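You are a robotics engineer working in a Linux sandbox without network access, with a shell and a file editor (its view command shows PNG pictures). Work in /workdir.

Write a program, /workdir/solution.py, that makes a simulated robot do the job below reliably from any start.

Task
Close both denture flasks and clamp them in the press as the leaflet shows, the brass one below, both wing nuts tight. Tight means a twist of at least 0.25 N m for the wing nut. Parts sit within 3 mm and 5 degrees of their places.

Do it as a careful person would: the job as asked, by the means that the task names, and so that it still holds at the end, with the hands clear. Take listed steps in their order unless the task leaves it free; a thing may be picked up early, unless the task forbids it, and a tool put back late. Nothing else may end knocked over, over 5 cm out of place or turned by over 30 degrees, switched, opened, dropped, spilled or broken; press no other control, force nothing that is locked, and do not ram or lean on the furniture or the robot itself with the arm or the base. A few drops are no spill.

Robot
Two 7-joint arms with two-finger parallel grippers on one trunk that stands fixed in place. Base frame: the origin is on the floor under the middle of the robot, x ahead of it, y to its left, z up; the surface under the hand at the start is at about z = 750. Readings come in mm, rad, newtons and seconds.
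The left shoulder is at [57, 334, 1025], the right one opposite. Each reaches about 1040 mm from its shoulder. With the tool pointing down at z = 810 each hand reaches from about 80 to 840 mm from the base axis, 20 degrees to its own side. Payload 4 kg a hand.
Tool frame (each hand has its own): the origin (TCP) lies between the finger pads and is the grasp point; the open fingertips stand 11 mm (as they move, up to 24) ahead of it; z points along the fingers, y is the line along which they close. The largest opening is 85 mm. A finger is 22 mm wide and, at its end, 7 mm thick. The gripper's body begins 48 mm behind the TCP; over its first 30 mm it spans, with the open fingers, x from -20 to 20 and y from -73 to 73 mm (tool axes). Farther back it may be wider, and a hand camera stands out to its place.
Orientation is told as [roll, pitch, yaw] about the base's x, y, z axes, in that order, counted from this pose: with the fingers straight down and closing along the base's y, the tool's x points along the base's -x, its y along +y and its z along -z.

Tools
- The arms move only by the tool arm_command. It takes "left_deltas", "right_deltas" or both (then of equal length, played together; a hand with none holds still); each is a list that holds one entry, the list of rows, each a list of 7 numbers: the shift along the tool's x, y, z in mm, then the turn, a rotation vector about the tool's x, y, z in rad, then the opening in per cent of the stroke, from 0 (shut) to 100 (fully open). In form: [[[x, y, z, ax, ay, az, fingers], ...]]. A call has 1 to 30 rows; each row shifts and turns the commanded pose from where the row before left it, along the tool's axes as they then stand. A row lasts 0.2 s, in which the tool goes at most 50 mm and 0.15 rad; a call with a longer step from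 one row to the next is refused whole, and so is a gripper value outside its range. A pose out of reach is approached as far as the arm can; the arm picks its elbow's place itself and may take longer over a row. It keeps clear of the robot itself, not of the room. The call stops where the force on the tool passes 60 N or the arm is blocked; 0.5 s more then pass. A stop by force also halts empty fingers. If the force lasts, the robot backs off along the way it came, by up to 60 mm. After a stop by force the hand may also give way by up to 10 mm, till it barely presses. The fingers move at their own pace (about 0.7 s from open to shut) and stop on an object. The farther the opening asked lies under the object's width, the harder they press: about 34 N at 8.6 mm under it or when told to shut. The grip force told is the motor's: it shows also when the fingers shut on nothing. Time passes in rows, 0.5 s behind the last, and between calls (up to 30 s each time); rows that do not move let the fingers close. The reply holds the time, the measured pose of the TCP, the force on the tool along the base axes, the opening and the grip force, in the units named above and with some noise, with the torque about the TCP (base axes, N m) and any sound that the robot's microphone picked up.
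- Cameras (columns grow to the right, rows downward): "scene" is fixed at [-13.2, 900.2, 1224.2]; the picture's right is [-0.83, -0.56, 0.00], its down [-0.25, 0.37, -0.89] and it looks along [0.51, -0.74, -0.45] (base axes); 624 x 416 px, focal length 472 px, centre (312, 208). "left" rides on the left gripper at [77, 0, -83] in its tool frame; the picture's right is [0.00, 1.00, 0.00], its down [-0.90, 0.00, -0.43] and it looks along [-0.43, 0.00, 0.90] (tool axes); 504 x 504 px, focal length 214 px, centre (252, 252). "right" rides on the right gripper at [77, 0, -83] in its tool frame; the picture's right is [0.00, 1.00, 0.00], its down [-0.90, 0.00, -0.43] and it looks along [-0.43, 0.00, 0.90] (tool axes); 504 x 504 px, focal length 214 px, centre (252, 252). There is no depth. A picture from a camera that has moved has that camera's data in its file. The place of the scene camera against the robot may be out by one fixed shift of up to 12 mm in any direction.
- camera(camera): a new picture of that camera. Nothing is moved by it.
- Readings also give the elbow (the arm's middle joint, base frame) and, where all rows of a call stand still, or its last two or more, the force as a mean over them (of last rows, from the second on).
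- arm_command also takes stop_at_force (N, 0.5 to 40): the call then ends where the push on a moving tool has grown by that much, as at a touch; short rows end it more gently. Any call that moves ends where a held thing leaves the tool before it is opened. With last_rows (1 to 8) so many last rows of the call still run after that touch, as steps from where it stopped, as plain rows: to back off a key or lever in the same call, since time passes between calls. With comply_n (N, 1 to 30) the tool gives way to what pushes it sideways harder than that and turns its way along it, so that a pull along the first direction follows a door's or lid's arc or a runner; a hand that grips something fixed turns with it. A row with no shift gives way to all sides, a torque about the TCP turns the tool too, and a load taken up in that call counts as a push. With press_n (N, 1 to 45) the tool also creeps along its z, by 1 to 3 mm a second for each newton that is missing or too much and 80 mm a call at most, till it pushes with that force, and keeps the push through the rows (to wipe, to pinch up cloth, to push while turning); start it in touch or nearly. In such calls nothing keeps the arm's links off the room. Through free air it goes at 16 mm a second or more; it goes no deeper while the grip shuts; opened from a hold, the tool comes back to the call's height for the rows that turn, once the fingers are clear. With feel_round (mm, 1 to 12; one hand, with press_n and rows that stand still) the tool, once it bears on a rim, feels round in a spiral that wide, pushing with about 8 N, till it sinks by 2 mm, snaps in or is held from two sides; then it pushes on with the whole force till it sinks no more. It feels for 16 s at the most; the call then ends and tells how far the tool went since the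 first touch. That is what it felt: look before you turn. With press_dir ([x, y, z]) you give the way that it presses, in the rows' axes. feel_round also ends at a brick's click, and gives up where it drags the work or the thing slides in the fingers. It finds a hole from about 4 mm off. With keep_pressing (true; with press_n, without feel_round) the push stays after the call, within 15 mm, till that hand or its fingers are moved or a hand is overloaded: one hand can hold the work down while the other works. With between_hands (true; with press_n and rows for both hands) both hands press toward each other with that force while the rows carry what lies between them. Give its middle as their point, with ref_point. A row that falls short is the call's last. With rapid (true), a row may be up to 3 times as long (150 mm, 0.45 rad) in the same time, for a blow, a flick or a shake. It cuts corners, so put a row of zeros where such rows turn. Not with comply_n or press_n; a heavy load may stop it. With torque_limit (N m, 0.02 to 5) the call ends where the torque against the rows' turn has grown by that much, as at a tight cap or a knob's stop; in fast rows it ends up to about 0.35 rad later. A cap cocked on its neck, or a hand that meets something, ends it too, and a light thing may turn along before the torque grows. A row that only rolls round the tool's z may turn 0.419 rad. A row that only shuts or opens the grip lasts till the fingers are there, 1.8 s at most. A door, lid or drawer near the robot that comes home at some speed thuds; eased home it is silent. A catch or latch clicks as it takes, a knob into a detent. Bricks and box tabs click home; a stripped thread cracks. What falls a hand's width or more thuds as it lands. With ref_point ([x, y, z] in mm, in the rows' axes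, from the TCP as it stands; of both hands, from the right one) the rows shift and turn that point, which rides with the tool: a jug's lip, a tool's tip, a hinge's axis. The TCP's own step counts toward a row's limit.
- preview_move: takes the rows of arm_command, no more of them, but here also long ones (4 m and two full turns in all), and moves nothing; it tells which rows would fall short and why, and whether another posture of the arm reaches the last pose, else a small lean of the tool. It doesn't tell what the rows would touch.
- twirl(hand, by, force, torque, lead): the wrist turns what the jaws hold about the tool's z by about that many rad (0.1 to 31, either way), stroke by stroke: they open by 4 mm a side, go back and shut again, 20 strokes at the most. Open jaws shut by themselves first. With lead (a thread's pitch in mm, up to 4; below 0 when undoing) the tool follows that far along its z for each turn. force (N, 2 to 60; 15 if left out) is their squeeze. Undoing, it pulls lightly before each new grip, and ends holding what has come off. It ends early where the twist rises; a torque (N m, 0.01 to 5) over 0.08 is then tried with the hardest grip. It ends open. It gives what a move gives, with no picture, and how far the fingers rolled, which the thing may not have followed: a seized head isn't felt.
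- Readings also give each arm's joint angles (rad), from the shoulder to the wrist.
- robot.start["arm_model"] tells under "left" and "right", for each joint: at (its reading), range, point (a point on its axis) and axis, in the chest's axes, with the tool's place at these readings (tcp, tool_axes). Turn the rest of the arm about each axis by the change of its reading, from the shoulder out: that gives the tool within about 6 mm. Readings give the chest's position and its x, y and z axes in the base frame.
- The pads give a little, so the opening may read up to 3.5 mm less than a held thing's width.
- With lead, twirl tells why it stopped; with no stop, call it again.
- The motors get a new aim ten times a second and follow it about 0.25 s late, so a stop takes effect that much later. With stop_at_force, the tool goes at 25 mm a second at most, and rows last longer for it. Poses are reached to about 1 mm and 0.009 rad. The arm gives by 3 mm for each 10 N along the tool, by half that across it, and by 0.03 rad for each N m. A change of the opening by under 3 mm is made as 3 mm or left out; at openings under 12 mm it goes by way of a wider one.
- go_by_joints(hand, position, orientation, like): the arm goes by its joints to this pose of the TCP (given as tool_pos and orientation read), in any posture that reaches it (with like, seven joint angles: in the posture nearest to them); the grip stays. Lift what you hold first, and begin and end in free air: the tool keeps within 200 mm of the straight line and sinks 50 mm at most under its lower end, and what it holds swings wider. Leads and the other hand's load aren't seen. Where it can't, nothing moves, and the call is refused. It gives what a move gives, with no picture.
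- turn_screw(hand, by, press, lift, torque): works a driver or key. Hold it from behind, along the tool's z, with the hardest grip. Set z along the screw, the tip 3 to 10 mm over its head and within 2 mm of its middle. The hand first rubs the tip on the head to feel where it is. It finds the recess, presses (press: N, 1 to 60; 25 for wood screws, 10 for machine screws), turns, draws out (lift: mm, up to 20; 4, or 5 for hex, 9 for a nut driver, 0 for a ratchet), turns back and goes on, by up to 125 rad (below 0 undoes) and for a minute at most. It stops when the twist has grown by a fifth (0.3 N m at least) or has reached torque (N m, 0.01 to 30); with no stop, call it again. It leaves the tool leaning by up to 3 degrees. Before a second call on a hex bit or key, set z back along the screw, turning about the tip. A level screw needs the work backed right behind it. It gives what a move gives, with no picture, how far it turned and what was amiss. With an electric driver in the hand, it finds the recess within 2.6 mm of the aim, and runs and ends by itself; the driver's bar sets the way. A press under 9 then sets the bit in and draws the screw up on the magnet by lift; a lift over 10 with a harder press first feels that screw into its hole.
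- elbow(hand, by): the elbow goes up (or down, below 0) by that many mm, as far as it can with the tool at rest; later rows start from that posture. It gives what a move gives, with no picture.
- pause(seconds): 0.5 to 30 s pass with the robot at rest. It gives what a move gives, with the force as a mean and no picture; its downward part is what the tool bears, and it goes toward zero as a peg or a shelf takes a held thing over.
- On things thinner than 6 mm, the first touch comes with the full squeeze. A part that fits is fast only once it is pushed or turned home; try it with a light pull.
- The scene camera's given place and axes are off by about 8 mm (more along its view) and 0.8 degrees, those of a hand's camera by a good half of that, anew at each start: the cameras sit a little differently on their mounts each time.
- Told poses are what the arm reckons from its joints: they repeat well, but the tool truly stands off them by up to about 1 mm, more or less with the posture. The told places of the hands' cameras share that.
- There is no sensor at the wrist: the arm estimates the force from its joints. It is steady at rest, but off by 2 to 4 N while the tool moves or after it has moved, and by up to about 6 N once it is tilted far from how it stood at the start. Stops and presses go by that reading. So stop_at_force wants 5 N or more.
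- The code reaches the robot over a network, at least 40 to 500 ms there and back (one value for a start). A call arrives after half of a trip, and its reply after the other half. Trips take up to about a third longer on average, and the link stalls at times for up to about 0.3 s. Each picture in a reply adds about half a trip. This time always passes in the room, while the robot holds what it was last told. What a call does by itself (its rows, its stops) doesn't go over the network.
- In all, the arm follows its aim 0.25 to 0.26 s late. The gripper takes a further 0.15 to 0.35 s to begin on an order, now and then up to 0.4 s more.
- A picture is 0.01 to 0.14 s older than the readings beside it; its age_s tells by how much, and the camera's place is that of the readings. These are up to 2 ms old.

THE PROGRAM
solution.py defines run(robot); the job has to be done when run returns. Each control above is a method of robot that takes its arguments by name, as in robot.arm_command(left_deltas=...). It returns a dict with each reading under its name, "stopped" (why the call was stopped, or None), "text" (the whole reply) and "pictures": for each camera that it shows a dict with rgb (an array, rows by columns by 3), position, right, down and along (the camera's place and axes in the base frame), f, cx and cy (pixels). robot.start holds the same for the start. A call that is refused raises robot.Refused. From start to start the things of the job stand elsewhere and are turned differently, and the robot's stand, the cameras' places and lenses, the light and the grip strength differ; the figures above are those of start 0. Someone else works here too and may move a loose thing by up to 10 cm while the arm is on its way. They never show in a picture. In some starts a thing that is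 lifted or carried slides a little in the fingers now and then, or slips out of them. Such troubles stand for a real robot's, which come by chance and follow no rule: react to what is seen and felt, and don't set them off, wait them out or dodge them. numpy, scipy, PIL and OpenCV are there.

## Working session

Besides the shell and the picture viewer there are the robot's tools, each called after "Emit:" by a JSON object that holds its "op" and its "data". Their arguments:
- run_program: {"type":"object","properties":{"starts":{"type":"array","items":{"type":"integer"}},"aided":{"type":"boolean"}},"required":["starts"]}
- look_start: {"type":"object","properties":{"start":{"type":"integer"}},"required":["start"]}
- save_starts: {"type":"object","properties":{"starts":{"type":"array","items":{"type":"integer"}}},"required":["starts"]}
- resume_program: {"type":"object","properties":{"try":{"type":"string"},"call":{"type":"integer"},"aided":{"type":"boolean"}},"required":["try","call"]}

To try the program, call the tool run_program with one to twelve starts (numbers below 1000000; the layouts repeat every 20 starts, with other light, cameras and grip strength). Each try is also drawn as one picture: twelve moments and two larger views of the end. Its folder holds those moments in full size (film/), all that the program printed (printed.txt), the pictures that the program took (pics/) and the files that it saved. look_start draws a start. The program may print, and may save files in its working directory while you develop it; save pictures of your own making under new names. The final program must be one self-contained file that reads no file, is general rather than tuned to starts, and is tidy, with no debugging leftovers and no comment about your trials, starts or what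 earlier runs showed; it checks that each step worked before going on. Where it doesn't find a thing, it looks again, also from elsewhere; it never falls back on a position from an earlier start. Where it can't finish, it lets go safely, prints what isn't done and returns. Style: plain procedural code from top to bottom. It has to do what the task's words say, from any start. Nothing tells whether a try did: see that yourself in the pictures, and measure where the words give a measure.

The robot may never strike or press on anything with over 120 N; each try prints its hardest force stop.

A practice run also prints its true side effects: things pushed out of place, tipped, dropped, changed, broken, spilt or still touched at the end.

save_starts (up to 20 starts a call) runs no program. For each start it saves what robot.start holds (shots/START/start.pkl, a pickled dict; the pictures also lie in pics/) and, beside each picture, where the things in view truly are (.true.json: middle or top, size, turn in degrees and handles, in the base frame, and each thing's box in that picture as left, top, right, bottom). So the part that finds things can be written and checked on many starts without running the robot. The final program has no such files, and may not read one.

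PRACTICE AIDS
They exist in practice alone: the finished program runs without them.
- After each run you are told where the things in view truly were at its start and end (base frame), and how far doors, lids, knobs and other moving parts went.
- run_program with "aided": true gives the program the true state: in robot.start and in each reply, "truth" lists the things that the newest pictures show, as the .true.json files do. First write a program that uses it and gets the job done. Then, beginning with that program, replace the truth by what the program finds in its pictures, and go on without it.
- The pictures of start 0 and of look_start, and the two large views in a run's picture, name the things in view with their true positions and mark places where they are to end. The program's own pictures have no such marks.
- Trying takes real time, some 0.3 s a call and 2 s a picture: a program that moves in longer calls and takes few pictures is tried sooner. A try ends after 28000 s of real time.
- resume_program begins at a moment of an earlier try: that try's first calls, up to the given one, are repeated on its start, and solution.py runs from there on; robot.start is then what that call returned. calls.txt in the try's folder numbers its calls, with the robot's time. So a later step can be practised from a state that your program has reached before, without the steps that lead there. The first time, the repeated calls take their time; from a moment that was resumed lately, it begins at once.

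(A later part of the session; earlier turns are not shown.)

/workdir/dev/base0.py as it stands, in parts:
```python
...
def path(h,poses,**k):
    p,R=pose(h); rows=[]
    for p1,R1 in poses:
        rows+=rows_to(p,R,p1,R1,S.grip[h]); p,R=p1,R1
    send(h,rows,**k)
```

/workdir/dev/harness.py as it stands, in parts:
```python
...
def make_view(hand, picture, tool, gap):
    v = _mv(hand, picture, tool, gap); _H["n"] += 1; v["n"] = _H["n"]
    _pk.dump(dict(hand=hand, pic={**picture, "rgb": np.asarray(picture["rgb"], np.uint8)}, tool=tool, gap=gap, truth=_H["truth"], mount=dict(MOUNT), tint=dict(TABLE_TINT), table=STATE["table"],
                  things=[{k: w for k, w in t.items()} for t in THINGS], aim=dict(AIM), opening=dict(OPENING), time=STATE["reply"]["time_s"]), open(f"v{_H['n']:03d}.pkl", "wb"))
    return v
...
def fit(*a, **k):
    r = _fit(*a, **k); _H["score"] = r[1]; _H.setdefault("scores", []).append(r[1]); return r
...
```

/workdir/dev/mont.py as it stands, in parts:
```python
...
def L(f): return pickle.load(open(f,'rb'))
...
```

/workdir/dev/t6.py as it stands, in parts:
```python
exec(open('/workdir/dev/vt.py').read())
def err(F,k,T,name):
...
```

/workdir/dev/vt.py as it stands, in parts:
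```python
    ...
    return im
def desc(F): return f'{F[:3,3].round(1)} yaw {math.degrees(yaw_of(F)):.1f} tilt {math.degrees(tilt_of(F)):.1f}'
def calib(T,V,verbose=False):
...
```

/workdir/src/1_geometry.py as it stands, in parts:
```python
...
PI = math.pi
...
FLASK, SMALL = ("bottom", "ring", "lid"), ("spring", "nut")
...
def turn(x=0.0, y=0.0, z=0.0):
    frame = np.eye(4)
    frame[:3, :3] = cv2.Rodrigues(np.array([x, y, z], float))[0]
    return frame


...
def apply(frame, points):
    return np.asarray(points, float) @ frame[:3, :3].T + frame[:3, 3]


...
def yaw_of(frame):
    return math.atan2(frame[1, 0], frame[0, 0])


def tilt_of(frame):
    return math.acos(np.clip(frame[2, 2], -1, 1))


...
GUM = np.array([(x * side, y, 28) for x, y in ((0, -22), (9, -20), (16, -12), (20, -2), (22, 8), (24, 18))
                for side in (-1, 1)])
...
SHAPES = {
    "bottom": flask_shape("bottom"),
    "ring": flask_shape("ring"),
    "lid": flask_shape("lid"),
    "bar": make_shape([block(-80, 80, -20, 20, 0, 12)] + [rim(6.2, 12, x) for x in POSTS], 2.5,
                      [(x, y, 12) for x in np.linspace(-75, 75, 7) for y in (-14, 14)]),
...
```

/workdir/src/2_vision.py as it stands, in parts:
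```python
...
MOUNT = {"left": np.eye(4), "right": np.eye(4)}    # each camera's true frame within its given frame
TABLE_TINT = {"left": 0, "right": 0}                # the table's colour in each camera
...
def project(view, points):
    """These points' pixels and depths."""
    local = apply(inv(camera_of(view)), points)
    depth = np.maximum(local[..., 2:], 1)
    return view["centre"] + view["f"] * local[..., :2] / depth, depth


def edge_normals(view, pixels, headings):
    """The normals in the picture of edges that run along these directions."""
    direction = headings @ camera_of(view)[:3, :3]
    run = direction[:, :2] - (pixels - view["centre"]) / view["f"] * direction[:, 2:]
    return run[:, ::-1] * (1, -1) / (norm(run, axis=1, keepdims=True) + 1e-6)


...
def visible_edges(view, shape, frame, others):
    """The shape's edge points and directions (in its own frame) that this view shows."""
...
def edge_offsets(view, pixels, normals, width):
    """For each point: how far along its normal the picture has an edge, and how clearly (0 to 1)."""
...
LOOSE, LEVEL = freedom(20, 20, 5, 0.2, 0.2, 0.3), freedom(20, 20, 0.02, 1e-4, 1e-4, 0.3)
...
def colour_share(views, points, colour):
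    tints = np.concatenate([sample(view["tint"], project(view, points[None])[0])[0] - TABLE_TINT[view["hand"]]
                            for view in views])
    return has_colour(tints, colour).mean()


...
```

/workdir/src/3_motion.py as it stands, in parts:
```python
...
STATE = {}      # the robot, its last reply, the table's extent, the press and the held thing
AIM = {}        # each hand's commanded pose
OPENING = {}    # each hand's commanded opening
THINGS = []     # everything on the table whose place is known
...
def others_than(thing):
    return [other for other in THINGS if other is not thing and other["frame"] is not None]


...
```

```bash
cd /workdir; wc -l src/*; cut -c1-170 runs/024_start6/log.txt | head -120
```

```text
  238 src/1_geometry.py
  338 src/2_vision.py
  242 src/3_motion.py
  138 src/4_looking.py
  129 src/5_planning.py
  212 src/6_handling.py
   77 src/7_job.py
 1374 total
[78] find_press err[ 0.1 -0.1 -0. ] y-0 t0/0 s0.80 table [ 292.  -486.   990.1  720. ] cpu6
[78] take_stock brass bottom ?; brass ring [600 493 771]; brass lid [580 309 763]; alloy bottom [387 -60 769]; alloy ring [613 -83 771]; alloy lid [ 653 -298  760]; bar [
[140] take_stock brass bottom [342 421 768]; brass ring [600 493 771]; brass lid [581 309 762]; alloy bottom [388 -60 769]; alloy ring [613 -82 771]; alloy lid [ 653 -298
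[179] inspect == brass bottom v22 ok s0.75 m0.77 err[ 1.1  0.1 -0. ] y180 t0/0 
[179] choose left cost0.0 w60 pick[339.1 419.5 801.9   1.9   0.   -0. ] put[584.3 101.2 809.9   3.7  -0.    0. ] 
[186] settle v23 s0.76 err[ 1.1  0.3 -0. ] y180 t0/0 
[193] see_held v24 s0.74 gap60.5 slid[-0.9  8.2  2. ] rot[0.3 0.  0.9] err[ 0.1  0.5 -0.1] y180 t0/0 z30.9 
[200] see_held v25 s0.72 gap60.5 slid[-1.2  8.6  1.7] rot[-0.   0.1  0.8] err[ 1.  -0.8  0. ] y180 t0/0 z43.0 
[200] refit_press s0.78 err[ 0.6 -0.2 -0. ] y-0 t0/0 
[204]    stop {'stop_at_force': 9} stopped in row 10 (left hand): the force on the tool changed by as much as was asked; the commanded pose now l
[204] see_held v26 s0.71 gap60.5 slid[-1.3  8.8  2.1] rot[0.1 0.  0.9] err[ 0.9 -1.1  0.1] y180 t0/0 z16.1 
[204] sits_on True [0.8 0.4 0.1] y-0.1 t0.1 
[204] sits_on True [0.8 0.4 0.1] y-0.1 t0.1 
[208] settle v27 s0.79 err[ 0.6 -0.7 -0.2] y180 t1/0 
[208] sits_on True [ 0.4  0.6 -0.2] y-0.2 t0.8 
[218] inspect == brass ring v29 ok s0.77 m0.82 err[0.9 0.2 0. ] y-0 t0/0 
[218] choose left cost1.1 w24 pick[593.4 542.8 793.1   3.3  -0.    0. ] put[632.2  98.4 825.1   1.4  -0.    0. ] 
[225] settle v30 s0.76 err[0.8 0.1 0. ] y-0 t0/0 
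[232] see_held v31 s0.78 gap24.1 slid[-0.   1.  -0.3] rot[ 0.1 -0.6  0.2] err[ 0.9 -1.   0.5] y0 t1/0 z33.5 
[239] see_held v32 s0.73 gap24.1 slid[ 0.   0.  -0.5] rot[-0.  -0.4  0.1] err[0.5 0.2 0. ] y-0 t0/0 z67.0 
[239] refit_press s0.78 err[ 0.5  0.  -0. ] y-0 t0/0 
[243]    stop {'stop_at_force': 9} stopped in row 10 (left hand): the force on the tool changed by as much as was asked; the commanded pose now l
[243] see_held v33 s0.66 gap24.1 slid[ 0.9 -0.4 -0.6] rot[0.4 0.3 0.4] err[ 0.6 -0.7  0.8] y-1 t0/0 z40.8 
[243] sits_on True [0.7 0.3 0.8] y-0.3 t0.4 
[243] sits_on True [0.7 0.3 0.8] y-0.3 t0.4 
[247] settle v34 s0.72 err[ 0.6 -0.5  1. ] y-1 t1/0 
[247] sits_on True [0.2 0.  1. ] y-0.2 t0.8 
[264] inspect == brass lid v38 ok s0.73 m0.77 err[ 1.   0.1 -0. ] y0 t0/0 cpu5
[264] choose left cost0.6 w18 pick[570.1 393.4 782.9   4.   -0.   -0. ] put[637.5  98.  842.9   3.    0.    0. ] 
[272] settle v39 s0.72 err[ 1.1 -0.  -0. ] y0 t0/0 
[282] see_held v40 s0.57 gap17.9 slid[ -3.6   2.  -12.4] rot[ -2.6 -30.6   0.3] err[ 1.5 -1.  11.4] y1 t31/0 z147.5 
[287] see_held v41 s0.55 gap17.9 slid[ -4.5   0.8 -23.1] rot[ -3.7 -34.8   0. ] err[-0.  -0.3 22.2] y1 t35/0 z224.7 
[287] refit_press s0.78 err[ 0.6 -0.4 -0. ] y0 t0/0 
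[295] see_held v42 s0.48 gap17.9 slid[-4.4  0.3 24.6] rot[-2.4 12.3 -0.2] err[ -5.5   1.1 -24.8] y0 t13/0 z54.4 
[295] sits_on False [  1.1   1.6 -13.7] y-0.0 t12.7 
[300]    stop {'press_n': 8, 'feel_round': 3, 'press_dir': [-0.0019999986666669333, 0.0019999946666709335, 0.9999960000053333]} stopped in row 2 (left hand): it sank and 
[300] see_held v43 s0.25 gap17.9 slid[-4.4  0.3 24.6] rot[-2.4 12.3 -0.2] err[ -6.    1.  -24.4] y-0 t12/0 z43.8 
[300] sits_on False [  0.6   5.2 -24.3] y-0.1 t12.1 
[302] see_held v44 s0.32 gap17.9 slid[-4.4  0.3 24.6] rot[-2.4 12.3 -0.2] err[ -5.9   0.9 -24.8] y-0 t12/0 z110.4 
[305] see_held v45 s0.57 gap17.9 slid[-1.4  2.5  3.8] rot[-3.3  2.1 -1.1] err[-2.1 -1.8 -3.8] y1 t4/0 z196.2 
[305] refit_press s0.81 err[ 0.2 -0.1 -0. ] y-0 t0/0 
[310] see_held v46 s0.34 gap17.9 slid[11.1  3.8 13.7] rot[-1.8 19.7 -3.3] err[  8.1  -4.9 -14. ] y3 t19/0 z54.5 
[310] sits_on False [ -2.7 -10.3 -13.8] y2.0 t19.5 
[328] see_held v47 s0.46 gap17.9 slid[ 1.3  1.6 -6.1] rot[-1.6 -2.7 -1. ] err[ 1.7 -1.1  6.2] y0 t3/0 z74.2 
[328] sits_on False [-0.9 -1.4  6.2] y-1.5 t3.4 
[330] see_held v48 s0.53 gap17.9 slid[2.2 0.9 9.8] rot[-2.1 11.4  0.2] err[ 0.6 -0.9  0.8] y-0 t11/11 z81.0 
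[333] see_held v49 s0.49 gap17.9 slid[ 3.8  0.7 10.2] rot[-2.6 13.5 -0.1] err[ 2.2 -1.1  2. ] y-0 t14/13 z190.2 
[333] refit_press s0.80 err[-0.9  0.6 -0. ] y0 t0/0 
[340]    stop {'stop_at_force': 9} stopped in row 17 (left hand): the force on the tool changed by as much as was asked; the commanded pose now l
[340] see_held v50 s0.42 gap17.9 slid[1.5 0.7 1.5] rot[-2.4  2.4 -1.7] err[ 0.7 -0.7 -2.1] y2 t4/1 z67.0 
[340] sits_on False [-0.4 -0.8 -1. ] y-0.1 t3.5 
[357] see_held v51 s0.46 gap17.9 slid[-2.6  2.5 -4. ] rot[-2.7 -5.3 -1.2] err[-1.8 -1.7  4.5] y1 t6/0 z72.6 
[357] sits_on False [-4.5  0.7  4.5] y1.3 t6.5 
[360] see_held v52 s0.45 gap17.9 slid[ 3.6  3.2 -3.9] rot[-2.9  1.7 -3.4] err[ 3.5 -3.6  4. ] y4 t3/0 z112.0 
[362] see_held v53 s0.43 gap17.9 slid[14.8  5.6 -2.4] rot[-4.3 13.2 -4. ] err[12.1 -7.2  2.8] y4 t13/0 z201.0 
[362] refit_press s0.78 err[-0.2 -0.3 -0. ] y-0 t0/0 
[368]    stop {'stop_at_force': 9} stopped in row 13 (left hand): the force on the tool changed by as much as was asked; the commanded pose now l
[368] see_held v54 s0.50 gap17.9 slid[ 12.9   5.3 -27.5] rot[-1.9 -7.3 -4.8] err[12.5 -8.1 24.2] y5 t8/4 z96.3 
[368] sits_on False [-1.2  2.6 28.3] y0.3 t8.2 
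[386] see_held v55 s0.42 gap17.9 slid[ 15.8   4.8 -22.2] rot[-2.9  8.5 -3.7] err[12.9 -7.4 18.3] y3 t9/4 z90.3 
[386] sits_on False [-4.6  1.  22.3] y-1.8 t8.6 
[388] see_held v56 s0.34 gap17.9 slid[22.2  3.5 27.9] rot[-6.4 85.9 -4.4] err[ 12.8  -5.5 -39.6] y-1 t86/4 z52.8 
[388] TROUBLE it does not go into its place v56 ['_run_code', '<module>', 'run', 'install', 'move_part', 'set_in_press']
[399] see_held v57 s0.21 gap17.9 slid[22.2  3.5 27.9] rot[-6.4 85.9 -4.4] err[-12.    6.4 -38.9] y-1 t86/3 z109.6 
[409]    stop {'stop_at_force': 9} stopped in row 16 (left hand): the force on the tool changed by as much as was asked; the commanded pose now l
[412] let_go done 
[432] inspect == brass lid v61 ok s0.66 m0.67 err[-0.9  0.8 -0.5] y0 t3/0 cpu4
[432] choose left cost0.6 w18 pick[ 551.  -147.5  785.7    2.9   -0.    -0.1] put[636.9  97.9 842.9   3.    0.    0. ] 
[442] settle v62 s0.56 err[-0.3  0.1 -0. ] y0 t0/0 
[452] see_held v63 s0.55 gap17.9 slid[-0.8  0.1  8.3] rot[ 0.2  3.7 -0.2] err[-2.5  0.3 -7.9] y0 t3/0 z126.1 
[457] see_held v64 s0.31 gap17.9 slid[-0.8  0.1  8.3] rot[ 0.2  3.7 -0.2] err[-3.1  1.  -8.3] y-0 t3/0 z190.7 
[457] refit_press s0.82 err[-0.5 -0.2 -0. ] y-0 t0/0 
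[463] see_held v65 s0.56 gap17.9 slid[-2.8 -0.8 25.7] rot[ 0.2 13.3  0.2] err[ -6.3   2.  -25.7] y-1 t13/0 z45.5 
[463] sits_on False [  0.5   4.2 -22.7] y-0.6 t12.8 
[481] see_held v66 s0.26 gap17.9 slid[-2.8 -0.8 25.7] rot[ 0.2 13.3  0.2] err[ -6.5   2.2 -24.7] y-0 t12/0 z43.5 
[481] sits_on False [  2.7   4.7 -24.6] y-1.1 t11.9 
[484] see_held v67 s0.59 gap17.9 slid[ 2.4  1.3 16.8] rot[-1.5 15.2  0.2] err[-1.1 -0.4 -1.6] y-1 t14/15 z116.6 
[486] see_held v68 s0.51 gap17.9 slid[ 8.1 -6.  10.8] rot[-0.8 16.4  5. ] err[4.6 5.9 4.4] y-5 t15/15 z187.7 
[486] refit_press s0.79 err[-0.3 -0.3 -0. ] y-0 t0/0 
[492]    stop {'stop_at_force': 9} stopped in row 14 (left hand): the force on the tool changed by as much as was asked; the commanded pose now l
[492] see_held v69 s0.53 gap17.9 slid[ 11.4  -2.1 -14.7] rot[-0.2  0.   2.3] err[10.9  2.1 15.9] y-3 t1/0 z90.9 
[492] sits_on False [-1.8 -7.4 22.9] y2.3 t1.0 
[496]    stop {'press_n': 8, 'feel_round': 3, 'press_dir': [0.017999028015746276, 5.421010862427522e-20, 0.9998380043739528]} stopped in row 2 (left hand): it sank and be
[496] see_held v70 s0.51 gap17.9 slid[ 13.   -1.4 -21.6] rot[-0.2 -3.9  2. ] err[12.4  0.6 19.4] y-2 t5/3 z91.4 
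[496] sits_on False [ -1.8 -11.7  23.4] y2.5 t4.8 
[498] see_held v71 s0.58 gap17.9 slid[ 13.4  -0.5 -22.6] rot[-0.  -4.5  1.1] err[12.4 -0.4 20.9] y-2 t5/3 z99.0 
[500] see_held v72 s0.51 gap17.9 slid[19.3 -1.5 -9.9] rot[-0.4 19.5  2.3] err[15.3  0.   8. ] y-2 t19/2 z210.5 
[500] refit_press s0.79 err[ 0.1 -0.5 -0. ] y0 t0/0 
[506]    stop {'stop_at_force': 9} stopped in row 13 (left hand): the force on the tool changed by as much as was asked; the commanded pose now l
[506] see_held v73 s0.55 gap17.9 slid[ 13.4  -1.8 -23. ] rot[ 0.  -4.7  2.3] err[12.3  0.5 19.9] y-2 t5/4 z93.0 
[506] sits_on False [ 0.3  7.1 25. ] y-0.1 t5.3 
[523]    stop {'press_n': 8, 'feel_round': 3, 'press_dir': [0.011999712002073594, -0.0, 0.999928000863996]} stopped in row 2 (left hand): it sank and bears again, or is h
[523] see_held v74 s0.49 gap17.9 slid[ 17.7  -2.4 -12.5] rot[-0.  15.5  2.8] err[14.2  1.   5.4] y-3 t14/9 z77.6 
[523] sits_on False [ 1.4 16.5  9.4] y-0.9 t14.0 
[525] see_held v75 s0.48 gap17.9 slid[42.7 -0.1 39.1] rot[ 2.3 98.5  1.5] err[ 31.6  -2.1 -55.4] y1 t97/8 z61.6 
[528] see_held v76 s0.38 gap17.9 slid[18.1 -2.3 20.4] rot[ 1.7 48.9  1.9] err[  9.9   0.9 -29.6] y-1 t49/7 z181.1 
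[528] refit_press s0.82 err[ 0.  -0.2 -0. ] y-0 t0/0 
[538]    stop {'stop_at_force': 9} stopped in row 12 (left hand): the force on the tool changed by as much as was asked; the commanded pose now l
[538] see_held v77 s0.53 gap17.9 slid[ 13.8  -1.4 -26.1] rot[ 0.5 -7.8  1.8] err[12.4  0.3 20.7] y-2 t8/6 z101.8 
[538] sits_on False [-0.8 -5.1 33.7] y0.3 t7.6 
[546]    stop {'press_n': 8, 'feel_round': 3, 'press_dir': [-0.003999989333341867, -0.0009999918333453417, 0.9999915000147085]} stopped in row 2 (left hand): it sank and 
[546] see_held v78 s0.44 gap17.9 slid[ 17.8  -2.8 -12.8] rot[ 0.3 16.5  2.8] err[15.4  1.9 10.8] y-3 t15/4 z83.0 
[546] sits_on False [ 1.4 -3.  14.9] y-0.5 t14.8 
[549] see_held v79 s0.44 gap17.9 slid[ 17.5  -3.2 -14.3] rot[ 0.2 15.2  3.6] err[14.8  1.7 11.7] y-3 t13/4 z115.9 
[549] TROUBLE it does not go into its place v79 ['_run_code', '<module>', 'run', 'install', 'move_part', 'set_in_press']
[560] see_held v80 s0.45 gap17.9 slid[17.1 -3.8 -5.5] rot[ 1.  15.8  3.3] err[-13.3  -3.5   3.6] y-3 t16/2 z145.9 
[566]    stop {'stop_at_force': 9} stopped in row 13 (left hand): the force on the tool changed by as much as was asked; the commanded pose now l
[570] let_go done 
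[582] inspect == brass lid v82 ok s0.64 m0.73 err[ 0.4  0.  -0. ] y0 t0/0 
[582] choose left cost0.6 w18 pick[ 451.  -123.5  782.9    3.1   -0.    -0. ] put[526.9 111.7 842.9   3.    0.    0. ] 
[592] settle v83 s0.59 err[ 0.5 -0.5 -0. ] y0 t0/0 
[602] see_held v84 s0.76 gap17.9 slid[1.  0.4 0.9] rot[-1.5 -0.   0.6] err[ 0.8 -1.  -0.6] y-1 t1/0 z133.4 
[608] see_held v85 s0.71 gap17.9 slid[1.2 0.3 0.8] rot[-1.8 -0.1  0.8] err[ 1.1 -0.1 -1.3] y-0 t2/0 z199.7 
[608] refit_press s0.53 err[-0.  -0.3 -0. ] y-0 t0/0 
[614] see_held v86 s0.75 gap17.9 slid[0.7 0.7 1.4] rot[-0.2  0.1  0.1] err[-0.3 -0.8 -1.1] y0 t0/0 z66.9 
[614] sits_on True [-0.5  0.2 -1.1] y0.5 t0.4 
[614] sits_on True [-0.5  0.2 -1.1] y0.5 t0.4 
[618] settle v87 s0.79 err[ 0.6 -0.9 -1.6] y0 t1/0 
[618] sits_on True [-0.7  0.3 -1.6] y0.4 t0.9 
[628] inspect == alloy bottom v89 ok s0.70 m0.74 err[ 0.3 -0.8 -0. ] y-180 t0/0 
```

```bash
cd /workdir; cut -c1-170 runs/024_start7/log.txt | tail -75
```

```text
[469] see_held v65 s0.70 gap60.9 slid[-0.6  7.8  0.9] rot[ 1.1  0.1 -2.1] err[-0.8 -0.1 -0.5] y-180 t1/0 z77.5 
[469] sits_on True [ 0.5  1.2 -0.5] y-0.3 t0.8 
[469] sits_on True [ 0.5  1.2 -0.5] y-0.3 t0.8 
[473] settle v66 s0.74 err[-0.3 -0.5 -1.2] y-180 t1/0 
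[473] sits_on True [ 0.1  0.6 -1.2] y-0.2 t0.7 
[484] inspect == alloy ring v68 ok s0.72 m0.83 err[ 0.2 -0.5 -0. ] y-0 t0/0 
[484] choose right cost1.1 w24 pick[ 591.2 -114.8  793.1   -4.7   -0.    -0. ] put[524.  138.3 887.1  -4.5  -0.   -0. ] 
[490] settle v69 s0.73 err[ 0.2 -0.6 -0. ] y-0 t0/0 
[497] see_held v70 s0.75 gap24.1 slid[0.3 0.6 0.7] rot[-0.2 -0.1  0.1] err[-0.7 -0.  -0.8] y-0 t0/0 z32.2 
[503] see_held v71 s0.76 gap24.1 slid[ 0.4  0.6 -0. ] rot[-0.  -0.2  0.1] err[-0.5 -1.1 -0.7] y0 t0/0 z130.3 
[503] refit_press s0.73 err[ 0.3 -0.8 -0. ] y-1 t0/0 
[507] see_held v72 s0.71 gap24.1 slid[0.6 0.4 0. ] rot[-0.   0.3  0.3] err[-0.7 -0.3 -0.2] y0 t0/0 z101.8 
[507] sits_on True [ 0.3 -1.1 -0.2] y-0.2 t0.4 
[507] sits_on True [ 0.3 -1.1 -0.2] y-0.2 t0.4 
[512] settle v73 s0.69 err[ 0.2 -0.3 -0.2] y-1 t0/0 
[512] sits_on True [-0.8 -1.3 -0.2] y-0.1 t0.2 
[523] inspect == alloy lid v75 ok s0.73 m0.82 err[-0.5 -0.5 -0. ] y-0 t0/0 
[523] choose right cost0.6 w18 pick[ 514.3 -280.3  782.9   -3.9   -0.    -0. ] put[420.7 118.1 904.9  -3.   -0.   -0. ] 
[529] settle v76 s0.72 err[-0.6 -0.4 -0. ] y-0 t0/0 
[540] see_held v77 s0.76 gap18.0 slid[-0.2  0.5  1.9] rot[-1.2 -0.2 -0.1] err[-0.7 -0.  -2.1] y0 t1/0 z132.9 
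[549] see_held v78 s0.79 gap18.0 slid[-0.8 -0.   2.6] rot[ 0.2 -0.9 -0.3] err[-0.8  0.1 -2.3] y-0 t1/0 z157.7 
[549] refit_press s0.65 err[ 0.1 -0.1 -0. ] y-0 t0/0 
[553] see_held v79 s0.79 gap18.0 slid[-0.9  0.4  1.8] rot[ 2.3 -0.6 -0.9] err[-1.  -1.  -1.9] y0 t2/0 z128.1 
[553] sits_on True [-0.7  0.3 -1.9] y0.8 t2.4 
[553] sits_on True [-0.7  0.3 -1.9] y0.8 t2.4 
[557] settle v80 s0.78 err[-1.1 -0.3 -2.5] y-0 t1/0 
[557] sits_on True [ 0.6  0.3 -2.5] y0.1 t0.6 
[568] inspect == bar v82 ok s0.82 m0.81 err[-0.8 -0.7  0.1] y0 t8/8 
[568] choose right cost0.4 w40 pick[ 430.9 -313.2  785.    -4.6    0.1    0. ] put[475.1 128.9 914.1  -4.5  -0.   -0. ] 
[574] settle v83 s0.78 err[-0.8 -0.8  0. ] y0 t8/8 
[581] see_held v84 s0.70 gap40.1 slid[ 0.   0.5 -0.1] rot[ 0.1 -0.1 -0.2] err[-0.3 -0.3  0.4] y0 t8/8 z36.4 
[591] see_held v85 s0.76 gap40.1 slid[0.2 0.5 0.1] rot[-0.1 -0.1 -0.1] err[-0.1 -0.8 -0.2] y-1 t0/0 z196.8 
[591] refit_press s0.73 err[-0.1 -0.2 -0. ] y-0 t0/0 
[596] see_held v86 s0.66 gap40.1 slid[ 0.3  0.9 -2.1] rot[1.1 2.8 0.4] err[-1.1 -0.9  2. ] y-1 t3/0 z142.0 
[596] sits_on True [ 0.3 -0.   2. ] y-0.5 t2.9 
[596] sits_on True [ 0.3 -0.   2. ] y-0.5 t2.9 
[601] settle v87 s0.73 err[-0.5 -1.1 -0.5] y0 t1/0 
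[601] sits_on True [-0.1 -0.4 -0.5] y-0.1 t1.1 
[613] inspect == first spring v89 ok s0.75 m0.75 err[-0.9 -0.3  0. ] t0/0 
[613] choose left cost1.5 w20 pick[336.1 459.7 794.2   1.8   0.    0. ] put[462.9 193.7 938.2   1.2  -0.   -0. ] 
[621] settle v90 s0.70 err[-0.9 -0.2  0. ] t0/0 
[628] see_held v91 s0.57 gap20.4 slid[-2.5  0.4  2.6] rot[  0.1 -26.   -0.4] err[ 0.1 -2.5 -3.2] t26/0 z31.0 
[634] see_held v92 s0.56 gap20.4 slid[-5.2  0.3  7.3] rot[  0.1 -27.7  -0.5] err[-1.6 -3.9 -8.3] t2/26 z191.7 
[634] refit_press s0.63 err[-0.7 -0.6 -0. ] y-1 t0/0 
[638]    stop {'stop_at_force': 9} stopped in row 10 (left hand): the force on the tool changed by as much as was asked; the commanded pose now l
[638] see_held v93 s0.49 gap20.4 slid[-9.7  0.5 14.4] rot[  0.5 -28.4   0.2] err[ -1.8  -4.  -18.4] t1/24 z160.6 
[638] sits_on False [-0.3  0.6  8.6] y-0.7 t1.3 
[649]    stop {'press_n': 8, 'feel_round': 3, 'press_dir': [-0.4600042633205407, 0.0026637461239528704, 0.8879127109032248]} stopped in row 2 (left hand): it sank and bea
[649] see_held v94 s0.55 gap20.1 slid[-11.1   0.3  16.4] rot[  0.4 -27.9   0.1] err[ -0.7  -3.8 -22.8] t1/16 z152.2 
[649] sits_on True [ 0.4 -1.1  0.2] y1.4 t1.4 
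[652] settle v95 s0.83 err[-1.3 -0.7  7.4] t1/0 
[652] sits_on False [-0.4  0.5  7.4] y1.4 t1.5 
[662] inspect == first spring v97 ok s0.65 m0.50 err[-1.2 -0.7  1.4] t1/0 
[662] sits_on True [-0.9  0.7  1.4] y48.4 t1.4 
[671] inspect == second spring v99 ok s0.63 m0.62 err[-0.7  0.1  0. ] t0/0 
[671] choose left cost1.0 w20 pick[351.3  79.1 782.2   0.6   0.    0. ] put[486.2  63.5 934.2   0.7  -0.   -0. ] 
[677] settle v100 s0.59 err[-0.7  0.2  0. ] t0/0 
[684] see_held v101 s0.52 gap20.1 slid[-1.5  0.4  1. ] rot[-0.3 -0.5 -0.1] err[ 0.5  0.4 -0.4] t1/0 z24.6 
[688] see_held v102 s0.48 gap20.1 slid[-1.3  0.2  1.3] rot[-0.4 -1.1 -0.1] err[ 0.2  0.7 -1.4] t1/0 z197.6 
[688] refit_press s0.72 err[-0.3 -0.6 -0. ] y-0 t0/0 
[693] see_held v103 s0.41 gap20.1 slid[-1.6  0.1  2.7] rot[ -0.3 -25.2  -0. ] err[-2.8 -2.1 -3.7] t25/0 z149.3 
[693] sits_on False [-3.4 -2.  -3.7] y-2.6 t25.3 
[700]    stop {'press_n': 8, 'feel_round': 3, 'press_dir': [0.0019999986666669333, -0.0, 0.9999980000006667]} stopped in row 2 (left hand): it sank and bears again, or is
[700] see_held v104 s0.33 gap20.1 slid[-1.1 -0.4 -3.3] rot[  0.5 -31.    1.2] err[-3.4 -3.5  1.8] t31/1 z155.4 
[700] sits_on False [-5.  -2.2  1.9] y-5.5 t31.1 
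[703] see_held v105 s0.49 gap20.1 slid[  4.2   0.6 -11.7] rot[ -0.4 -29.8  -0.2] err[-8.3 -6.6 10. ] t30/1 z201.5 
[706] see_held v106 s0.49 gap20.1 slid[  5.    0.1 -11.5] rot[ -0.2 -29.6   0.1] err[-4.1 -3.1 14.4] t0/29 z197.4 
[706] refit_press s0.70 err[-0.7 -0.7 -0. ] y-0 t0/0 
[709]    stop {'stop_at_force': 9} stopped in row 5 (left hand): the force on the tool changed by as much as was asked; the commanded pose now li
[709] see_held v107 s0.49 gap20.1 slid[  5.1   0.2 -12.2] rot[ -0.4 -29.9  -0.2] err[-4.2 -3.3 14.7] t1/29 z192.7 
[709] sits_on False [ 0.2  0.1 40.7] y-0.1 t0.7 
[716]    stop {'press_n': 8, 'feel_round': 3, 'press_dir': [-0.48904974715649263, 0.0017445106252083897, 0.872254149596807]} stopped in row 2 (left hand): it sank and bea
[716] see_held v108 s0.46 gap20.1 slid[  4.2   0.3 -11.4] rot[ -0.1 -30.3   0.2] err[-4.2 -3.  12.7] t1/25 z190.7 
[716] sits_on False [-0.7  0.7 38.7] y-1.2 t1.4 
[717] see_held v109 s0.45 gap20.1 slid[  8.5   0.3 -18.3] rot[  0.4 -28.9   1.1] err[-3.9 -2.7 21.2] t2/26 z205.2 
```

```bash
cd /workdir; cat > dev/rv.py <<'E'
import sys,glob,pickle,time
for f in sorted(glob.glob('/workdir/src/[0-9]*.py')): exec(compile(open(f).read(),f,'exec'))
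sys.path.insert(0,'/workdir/dev')
from mont import mont,L
np.set_printoptions(precision=2,suppress=True,linewidth=200)
def V(run,n,state=True):
    d=L(glob.glob(f'/workdir/runs/{run}/v{n:03d}.pkl')[0])
    if state:
        MOUNT.update(d['mount']); TABLE_TINT.update(d['tint']); THINGS[:]=d['things']; AIM.update(d['aim']); OPENING.update(d['opening'])
        STATE.update(table=d['table'],press=THINGS[0],held=None,busy=None)
    return dict(make_view(d['hand'],d['pic'],d['tool'],d['gap']),rgb=d['pic']['rgb'],truth=d['truth'],n=n)
def TH(name): return [t for t in THINGS if t.get('name')==name][0]
def desc(F): return f'{F[:3,3].round(1)} yaw {math.degrees(yaw_of(F)):.1f} tilt {math.degrees(tilt_of(F)):.1f}'
def draw(view,things,box=None,s=2,others=(),extra=None):
    im=cv2.resize(view['rgb'].astype(np.uint8),None,fx=s,fy=s,interpolation=cv2.INTER_CUBIC); allp=[]
    for k,F in things:
        p,h=visible_edges(view,SHAPES[k],F,others)
        if not len(p): continue
        px,_=project(view,apply(F,p)); n=edge_normals(view,px,h@F[:3,:3].T); o,c=edge_offsets(view,px,n,1.2)
        allp.append(px)
        for q,cc in zip(px,c): cv2.circle(im,tuple(int(v) for v in ((q+.5)*s-.5)*16),16 if s>2 else 12,(0,255,0) if cc>.4 else (255,0,0),-1,cv2.LINE_AA,4)
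    if extra is not None:
        for q in project(view,extra)[0]: cv2.circle(im,tuple(int(v) for v in ((q+.5)*s-.5)*16),24,(0,0,255),-1,cv2.LINE_AA,4)
    if box and allp:
        allp=np.concatenate(allp); c=((allp.min(0)+allp.max(0))/2*s).astype(int); c=np.clip(c,box//2,504*s-box//2)
        im=im[c[1]-box//2:c[1]+box//2,c[0]-box//2:c[0]+box//2]
    elif box: im=im[:box,:box]
    return np.ascontiguousarray(im)
def sheet(ims,name,cols=3):
    h=max(i.shape[0] for i in ims); w=max(i.shape[1] for i in ims); rows=-(-len(ims)//cols)
    out=np.zeros((rows*h,min(cols,len(ims))*w,3),np.uint8)
    for k,i in enumerate(ims): out[k//cols*h:k//cols*h+i.shape[0],k%cols*w:k%cols*w+i.shape[1]]=i
    cv2.imwrite(f'/workdir/view/{name}.png',out[...,::-1])
E
cat > /tmp/a.py <<'E'
exec(open('/workdir/dev/rv.py').read())
ims=[]
for n in (21,22,23):
    v=V('024_start6',n); t=TH('brass bottom'); F=t['frame']
    print(desc(F),[x['yaw'] for x in v['truth'] if x['name']=='brass flask bottom'],colour_share([v],apply(F,GUM),'pink'),colour_share([v],apply(F@turn(z=PI),GUM),'pink'),TABLE_TINT)
    ims.append(draw(v,[('bottom',F)],500,extra=apply(F,GUM)))
sheet(ims,'a')
E
python3 /tmp/a.py
```

```text
[342.4 421.5 756.5] yaw -17.1 tilt 0.5 [-17.0] 0.0 0.16666666666666666 {'left': array([0.07, 0.17, 5.23], dtype=float32), 'right': array([0.07, 0.2 , 5.29], dtype=float32)}
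[342.4 421.5 756.5] yaw -17.1 tilt 0.5 [-17.0] 0.16666666666666666 0.08333333333333333 {'left': array([0.07, 0.17, 5.23], dtype=float32), 'right': array([0.07, 0.2 , 5.29], dtype=float32)}
[343.1 421.1 758. ] yaw 162.8 tilt 0.0 [-17.0] 0.16666666666666666 0.0 {'left': array([0.07, 0.17, 5.23], dtype=float32), 'right': array([0.07, 0.2 , 5.29], dtype=float32)}
```

View /workdir/view/a.png

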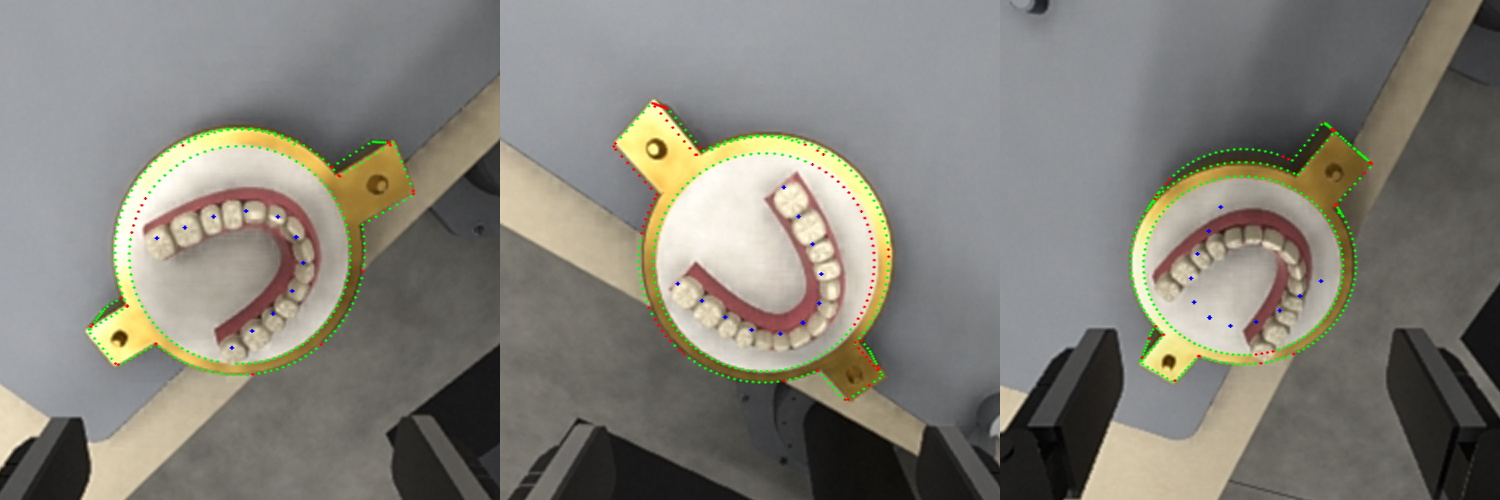

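```bash
cd /workdir; python3 - <<'E'
p='src/1_geometry.py'; s=open(p).read()
a=s.index('GUM = '); b=s.index('PAGE = ')
s=s[:a]+'GUM = np.array([(x, y, 28) for x in range(-12, 13, 3) for y in np.arange(-30, -11, 1.5)])    # round the front teeth\n'+s[b:]
open(p,'w').write(s)
E
cat > /tmp/a.py <<'E'
exec(open('/workdir/dev/rv.py').read())
for n in (21,22,23):
    v=V('024_start6',n); t=TH('brass bottom'); F=t['frame']
    print(desc(F),colour_share([v],apply(F,GUM),'pink'),colour_share([v],apply(F@turn(z=PI),GUM),'pink'))
ims=[]
for n in (40,42,45):
    v=V('024_start6',n); V('024_start6',n+1); t=TH('brass lid'); F=v['tool']@t['held']
    ims.append(draw(v,[('lid',F)],None,1))
for n,name in ((91,'first spring'),(101,'second spring'),(103,'second spring')):
    v=V('024_start7',n); V('024_start7',n+1); t=TH(name); F=v['tool']@t['held']
    ims.append(draw(v,[('spring',F)],504,4))
sheet(ims,'a')
E
python3 /tmp/a.py
```

```text
[342.4 421.5 756.5] yaw -17.1 tilt 0.5 0.3504273504273504 0.0
[342.4 421.5 756.5] yaw -17.1 tilt 0.5 0.37606837606837606 0.0
[343.1 421.1 758. ] yaw 162.8 tilt 0.0 0.0 0.3247863247863248
```

View /workdir/view/a.png

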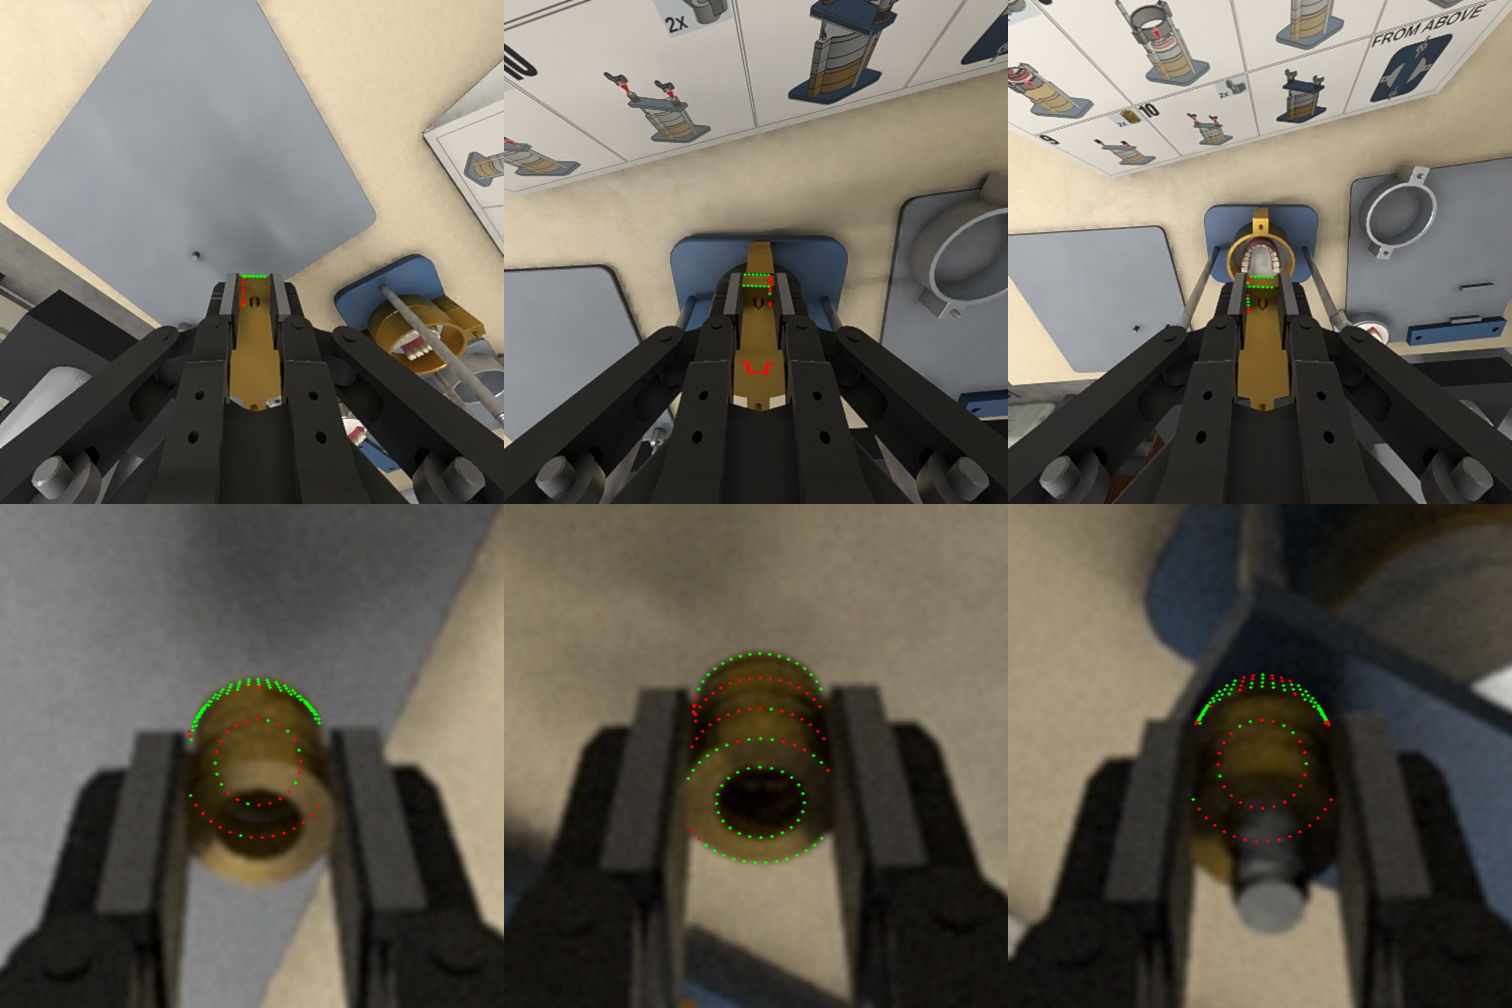

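```bash
cd /workdir; grep -n "brass lid" -A16 runs/024_start7/log.txt | sed -n 3,60p | cut -c1-150 | grep -v take_stock | head -36; cat > /tmp/a.py <<'E'
exec(open('/workdir/dev/rv.py').read())
import re,collections
res=collections.defaultdict(list)
for run in ('024_start6','024_start7'):
  for l in open(f'/workdir/runs/{run}/log.txt'):
    m=re.search(r'== (\w+ \w+|bar) v(\d+) ok',l)
    if not m or not ' t0/0' in l: continue
    name,n=m[1],int(m[2]); vs=[V(run,k) for k in (n-1,n,n+1)]; t=TH(name); k=t['kind']; F=t['frame']
    if k not in FLASK: continue
    F2,_=fit(k,F,vs[:2],others_than(t),LOOSE,(2,1.2,1.2)); F3,_=fit(k,F,vs[2:],others_than(t),LOOSE,(2,1.2,1.2)); print(run,name,'dz two views',round(F2[2,3]-F[2,3],1),'one',round(F3[2,3]-F[2,3],1))
    for v in vs:
        p,h=visible_edges(v,SHAPES[k],F,others_than(t)); px,dep=project(v,apply(F,p)); nn=edge_normals(v,px,h@F[:3,:3].T); o,c=edge_offsets(v,px,nn,1.2)
        r=np.hypot(p[:,0],p[:,1]); out=np.where((abs(r-44)<.1)|(abs(r-40)<.1)|(abs(r-39)<.1),1,0)[:,None]*np.c_[p[:,:2]/r[:,None],0*r]
        end=abs(abs(p[:,1])-62)<.01; side=(abs(abs(p[:,0])-9)<.01)&~end
        out[end]=np.c_[0*r,np.sign(p[:,1]),0*r][end]; out[side]=np.c_[np.sign(p[:,0]),0*r,0*r][side]
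        g=((project(v,apply(F,p+out))[0]-px)*nn).sum(1)
        for i in np.where((c>.5)&(abs(g)>.8)&(abs(h[:,2])<.1))[0]:
            res[name,'end' if end[i] else 'side' if side[i] else f'r{r[i]:.0f}',round(p[i,2])].append(o[i]/g[i])
for k in sorted(res): print(k,len(res[k]),round(np.median(res[k]),2),round(np.std(res[k]),2))
E
python3 /tmp/a.py
```

```text
4-[120] choose left cost0.0 w60 pick[349.7 599.6 797.6   2.7  -0.1  -0. ] put[476.7 132.5 809.9   2.7  -0.   -0. ] 
5-[127] settle v16 s0.77 err[-1.2 -0.2 -0.3] y180 t7/7 
6-[134] see_held v17 s0.70 gap60.5 slid[-0.8 -7.8  0.6] rot[ 0.2 -0.4 -0.6] err[-0.7 -1.   0. ] y179 t7/7 z28.2 
7-[144] see_held v18 s0.69 gap60.5 slid[-0.6 -7.8  0.4] rot[ 0.2  0.3 -0.8] err[-1.1 -0.6 -0.7] y180 t0/0 z43.3 
8-[144] refit_press s0.69 err[-0.5 -0.2  0. ] y-0 t0/0 
9-[148]    stop {'stop_at_force': 9} stopped in row 10 (left hand): the force on the tool changed by as much as was asked; the commanded pose now l
10-[148] see_held v19 s0.65 gap60.5 slid[-0.1 -8.   0.4] rot[ 0.2  0.4 -0.9] err[-0.9 -0.2  0.2] y180 t0/0 z16.2 
11-[148] sits_on True [0.1 0.6 0.2] y0.0 t0.4 
12-[148] sits_on True [0.1 0.6 0.2] y0.0 t0.4 
13-[152] settle v20 s0.74 err[-1.1 -0.4 -0.1] y180 t0/0 
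14-[152] sits_on True [ 0.1  0.2 -0.1] y0.2 t0.4 
15-[162] inspect == brass ring v22 FAIL s0.48 m0.48 err[ -12.4 -183.8  -19.3] y41 t1/0 
17-[233] inspect == brass ring v31 FAIL s0.48 m0.48 err[ -12.4 -183.6  -19.2] y41 t2/0 
19-[309] inspect == brass ring v40 ok s0.73 m0.79 err[-0.3 -1.   0. ] y-0 t0/0 
20-[309] choose left cost1.1 w24 pick[582.6 553.2 793.1   1.8   0.    0. ] put[523.6 138.1 825.1   1.8  -0.   -0. ] 
21-[316] settle v41 s0.74 err[-0.4 -1.   0. ] y-0 t0/0 
22-[323] see_held v42 s0.72 gap24.1 slid[-0.6  0.7 -0.2] rot[-0.2 -0.2 -0.2] err[-0.6 -0.6  0.7] y0 t0/0 z33.7 
23-[330] see_held v43 s0.69 gap24.1 slid[-0.7  0.8  0.2] rot[-0.  -0.4 -0.4] err[-1.1  0.4  0.4] y-0 t0/1 z67.4 
24-[330] refit_press s0.65 err[-0.2 -0.4 -0. ] y-1 t0/0 
25-[334] see_held v44 s0.60 gap24.1 slid[-0.3  0.2  0.1] rot[ 0.5 -0.   0.1] err[-0.6 -0.7  0.4] y-0 t0/0 z40.4 
26-[334] sits_on True [-0.4 -0.6  0.4] y-0.4 t0.5 
27-[334] sits_on True [-0.4 -0.6  0.4] y-0.4 t0.5 
28-[338] settle v45 s0.64 err[-1.2 -0.6  0. ] y0 t1/0 
29-[338] sits_on True [-0.4 -0.2  0. ] y-0.6 t0.6 
30:[347] inspect == brass lid v47 ok s0.74 m0.79 err[-0.3 -0.8 -0. ] y-0 t0/0 
31-[347] choose left cost0.6 w18 pick[488.2 316.  782.9   4.1  -0.   -0. ] put[420.2 118.6 842.9   3.3  -0.   -0. ] 
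32-[352] settle v48 s0.72 err[-0.3 -0.9 -0. ] y-0 t0/0 
33-[363] see_held v49 s0.66 gap18.0 slid[-48.1  -0.4  51.6] rot[ -0.2 -79.4  -0. ] err[-2.2 -2.1 -2. ] y0 t79/80 z83.5 
34-[367] see_held v50 s0.65 gap18.0 slid[-47.5   0.1  50.4] rot[ -0.9 -79.5  -0.2] err[-1.7 -0.5 -1.1] y0 t80/80 z150.4 
35-[367] refit_press s0.76 err[ 0.1 -0.4 -0. ] y-0 t0/0 
36-[380]    stop {'stop_at_force': 9} stopped in row 25 (left hand): the force on the tool changed by as much as was asked; the commanded pose now l
37-[380] see_held v51 s0.80 gap18.0 slid[ 0.3 -0.1  2.3] rot[ 0.2  0.  -0.2] err[-0.9 -0.6 -0.9] y0 t0/0 z67.1 
38-[380] sits_on True [-0.3 -1.  -0.9] y-0.1 t0.2 
39-[380] sits_on True [-0.3 -1.  -0.9] y-0.1 t0.2 
40-[384] settle v52 s0.79 err[-1.1 -0.5 -1. ] y0 t1/0 
41-[384] sits_on True [-0.4 -1.2 -1. ] y-0.1 t1.5 
024_start6 brass bottom dz two views -0.7 one -1.1
024_start6 brass ring dz two views 0.7 one 0.7
024_start6 brass lid dz two views -1.4 one -1.5
024_start6 brass lid dz two views -1.8 one -1.7
024_start6 alloy bottom dz two views -1.1 one -1.2
024_start6 alloy ring dz two views 0.9 one 0.2
024_start6 alloy lid dz two views -1.2 one -1.6Traceback (most recent call last):
  File "/tmp/a.py", line 8, in <module>
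    name,n=m[1],int(m[2]); vs=[V(run,k) for k in (n-1,n,n+1)]; t=TH(name); k=t['kind']; F=t['frame']
                               ~^^^^^^^
  File "<string>", line 7, in V
IndexError: list index out of range
```

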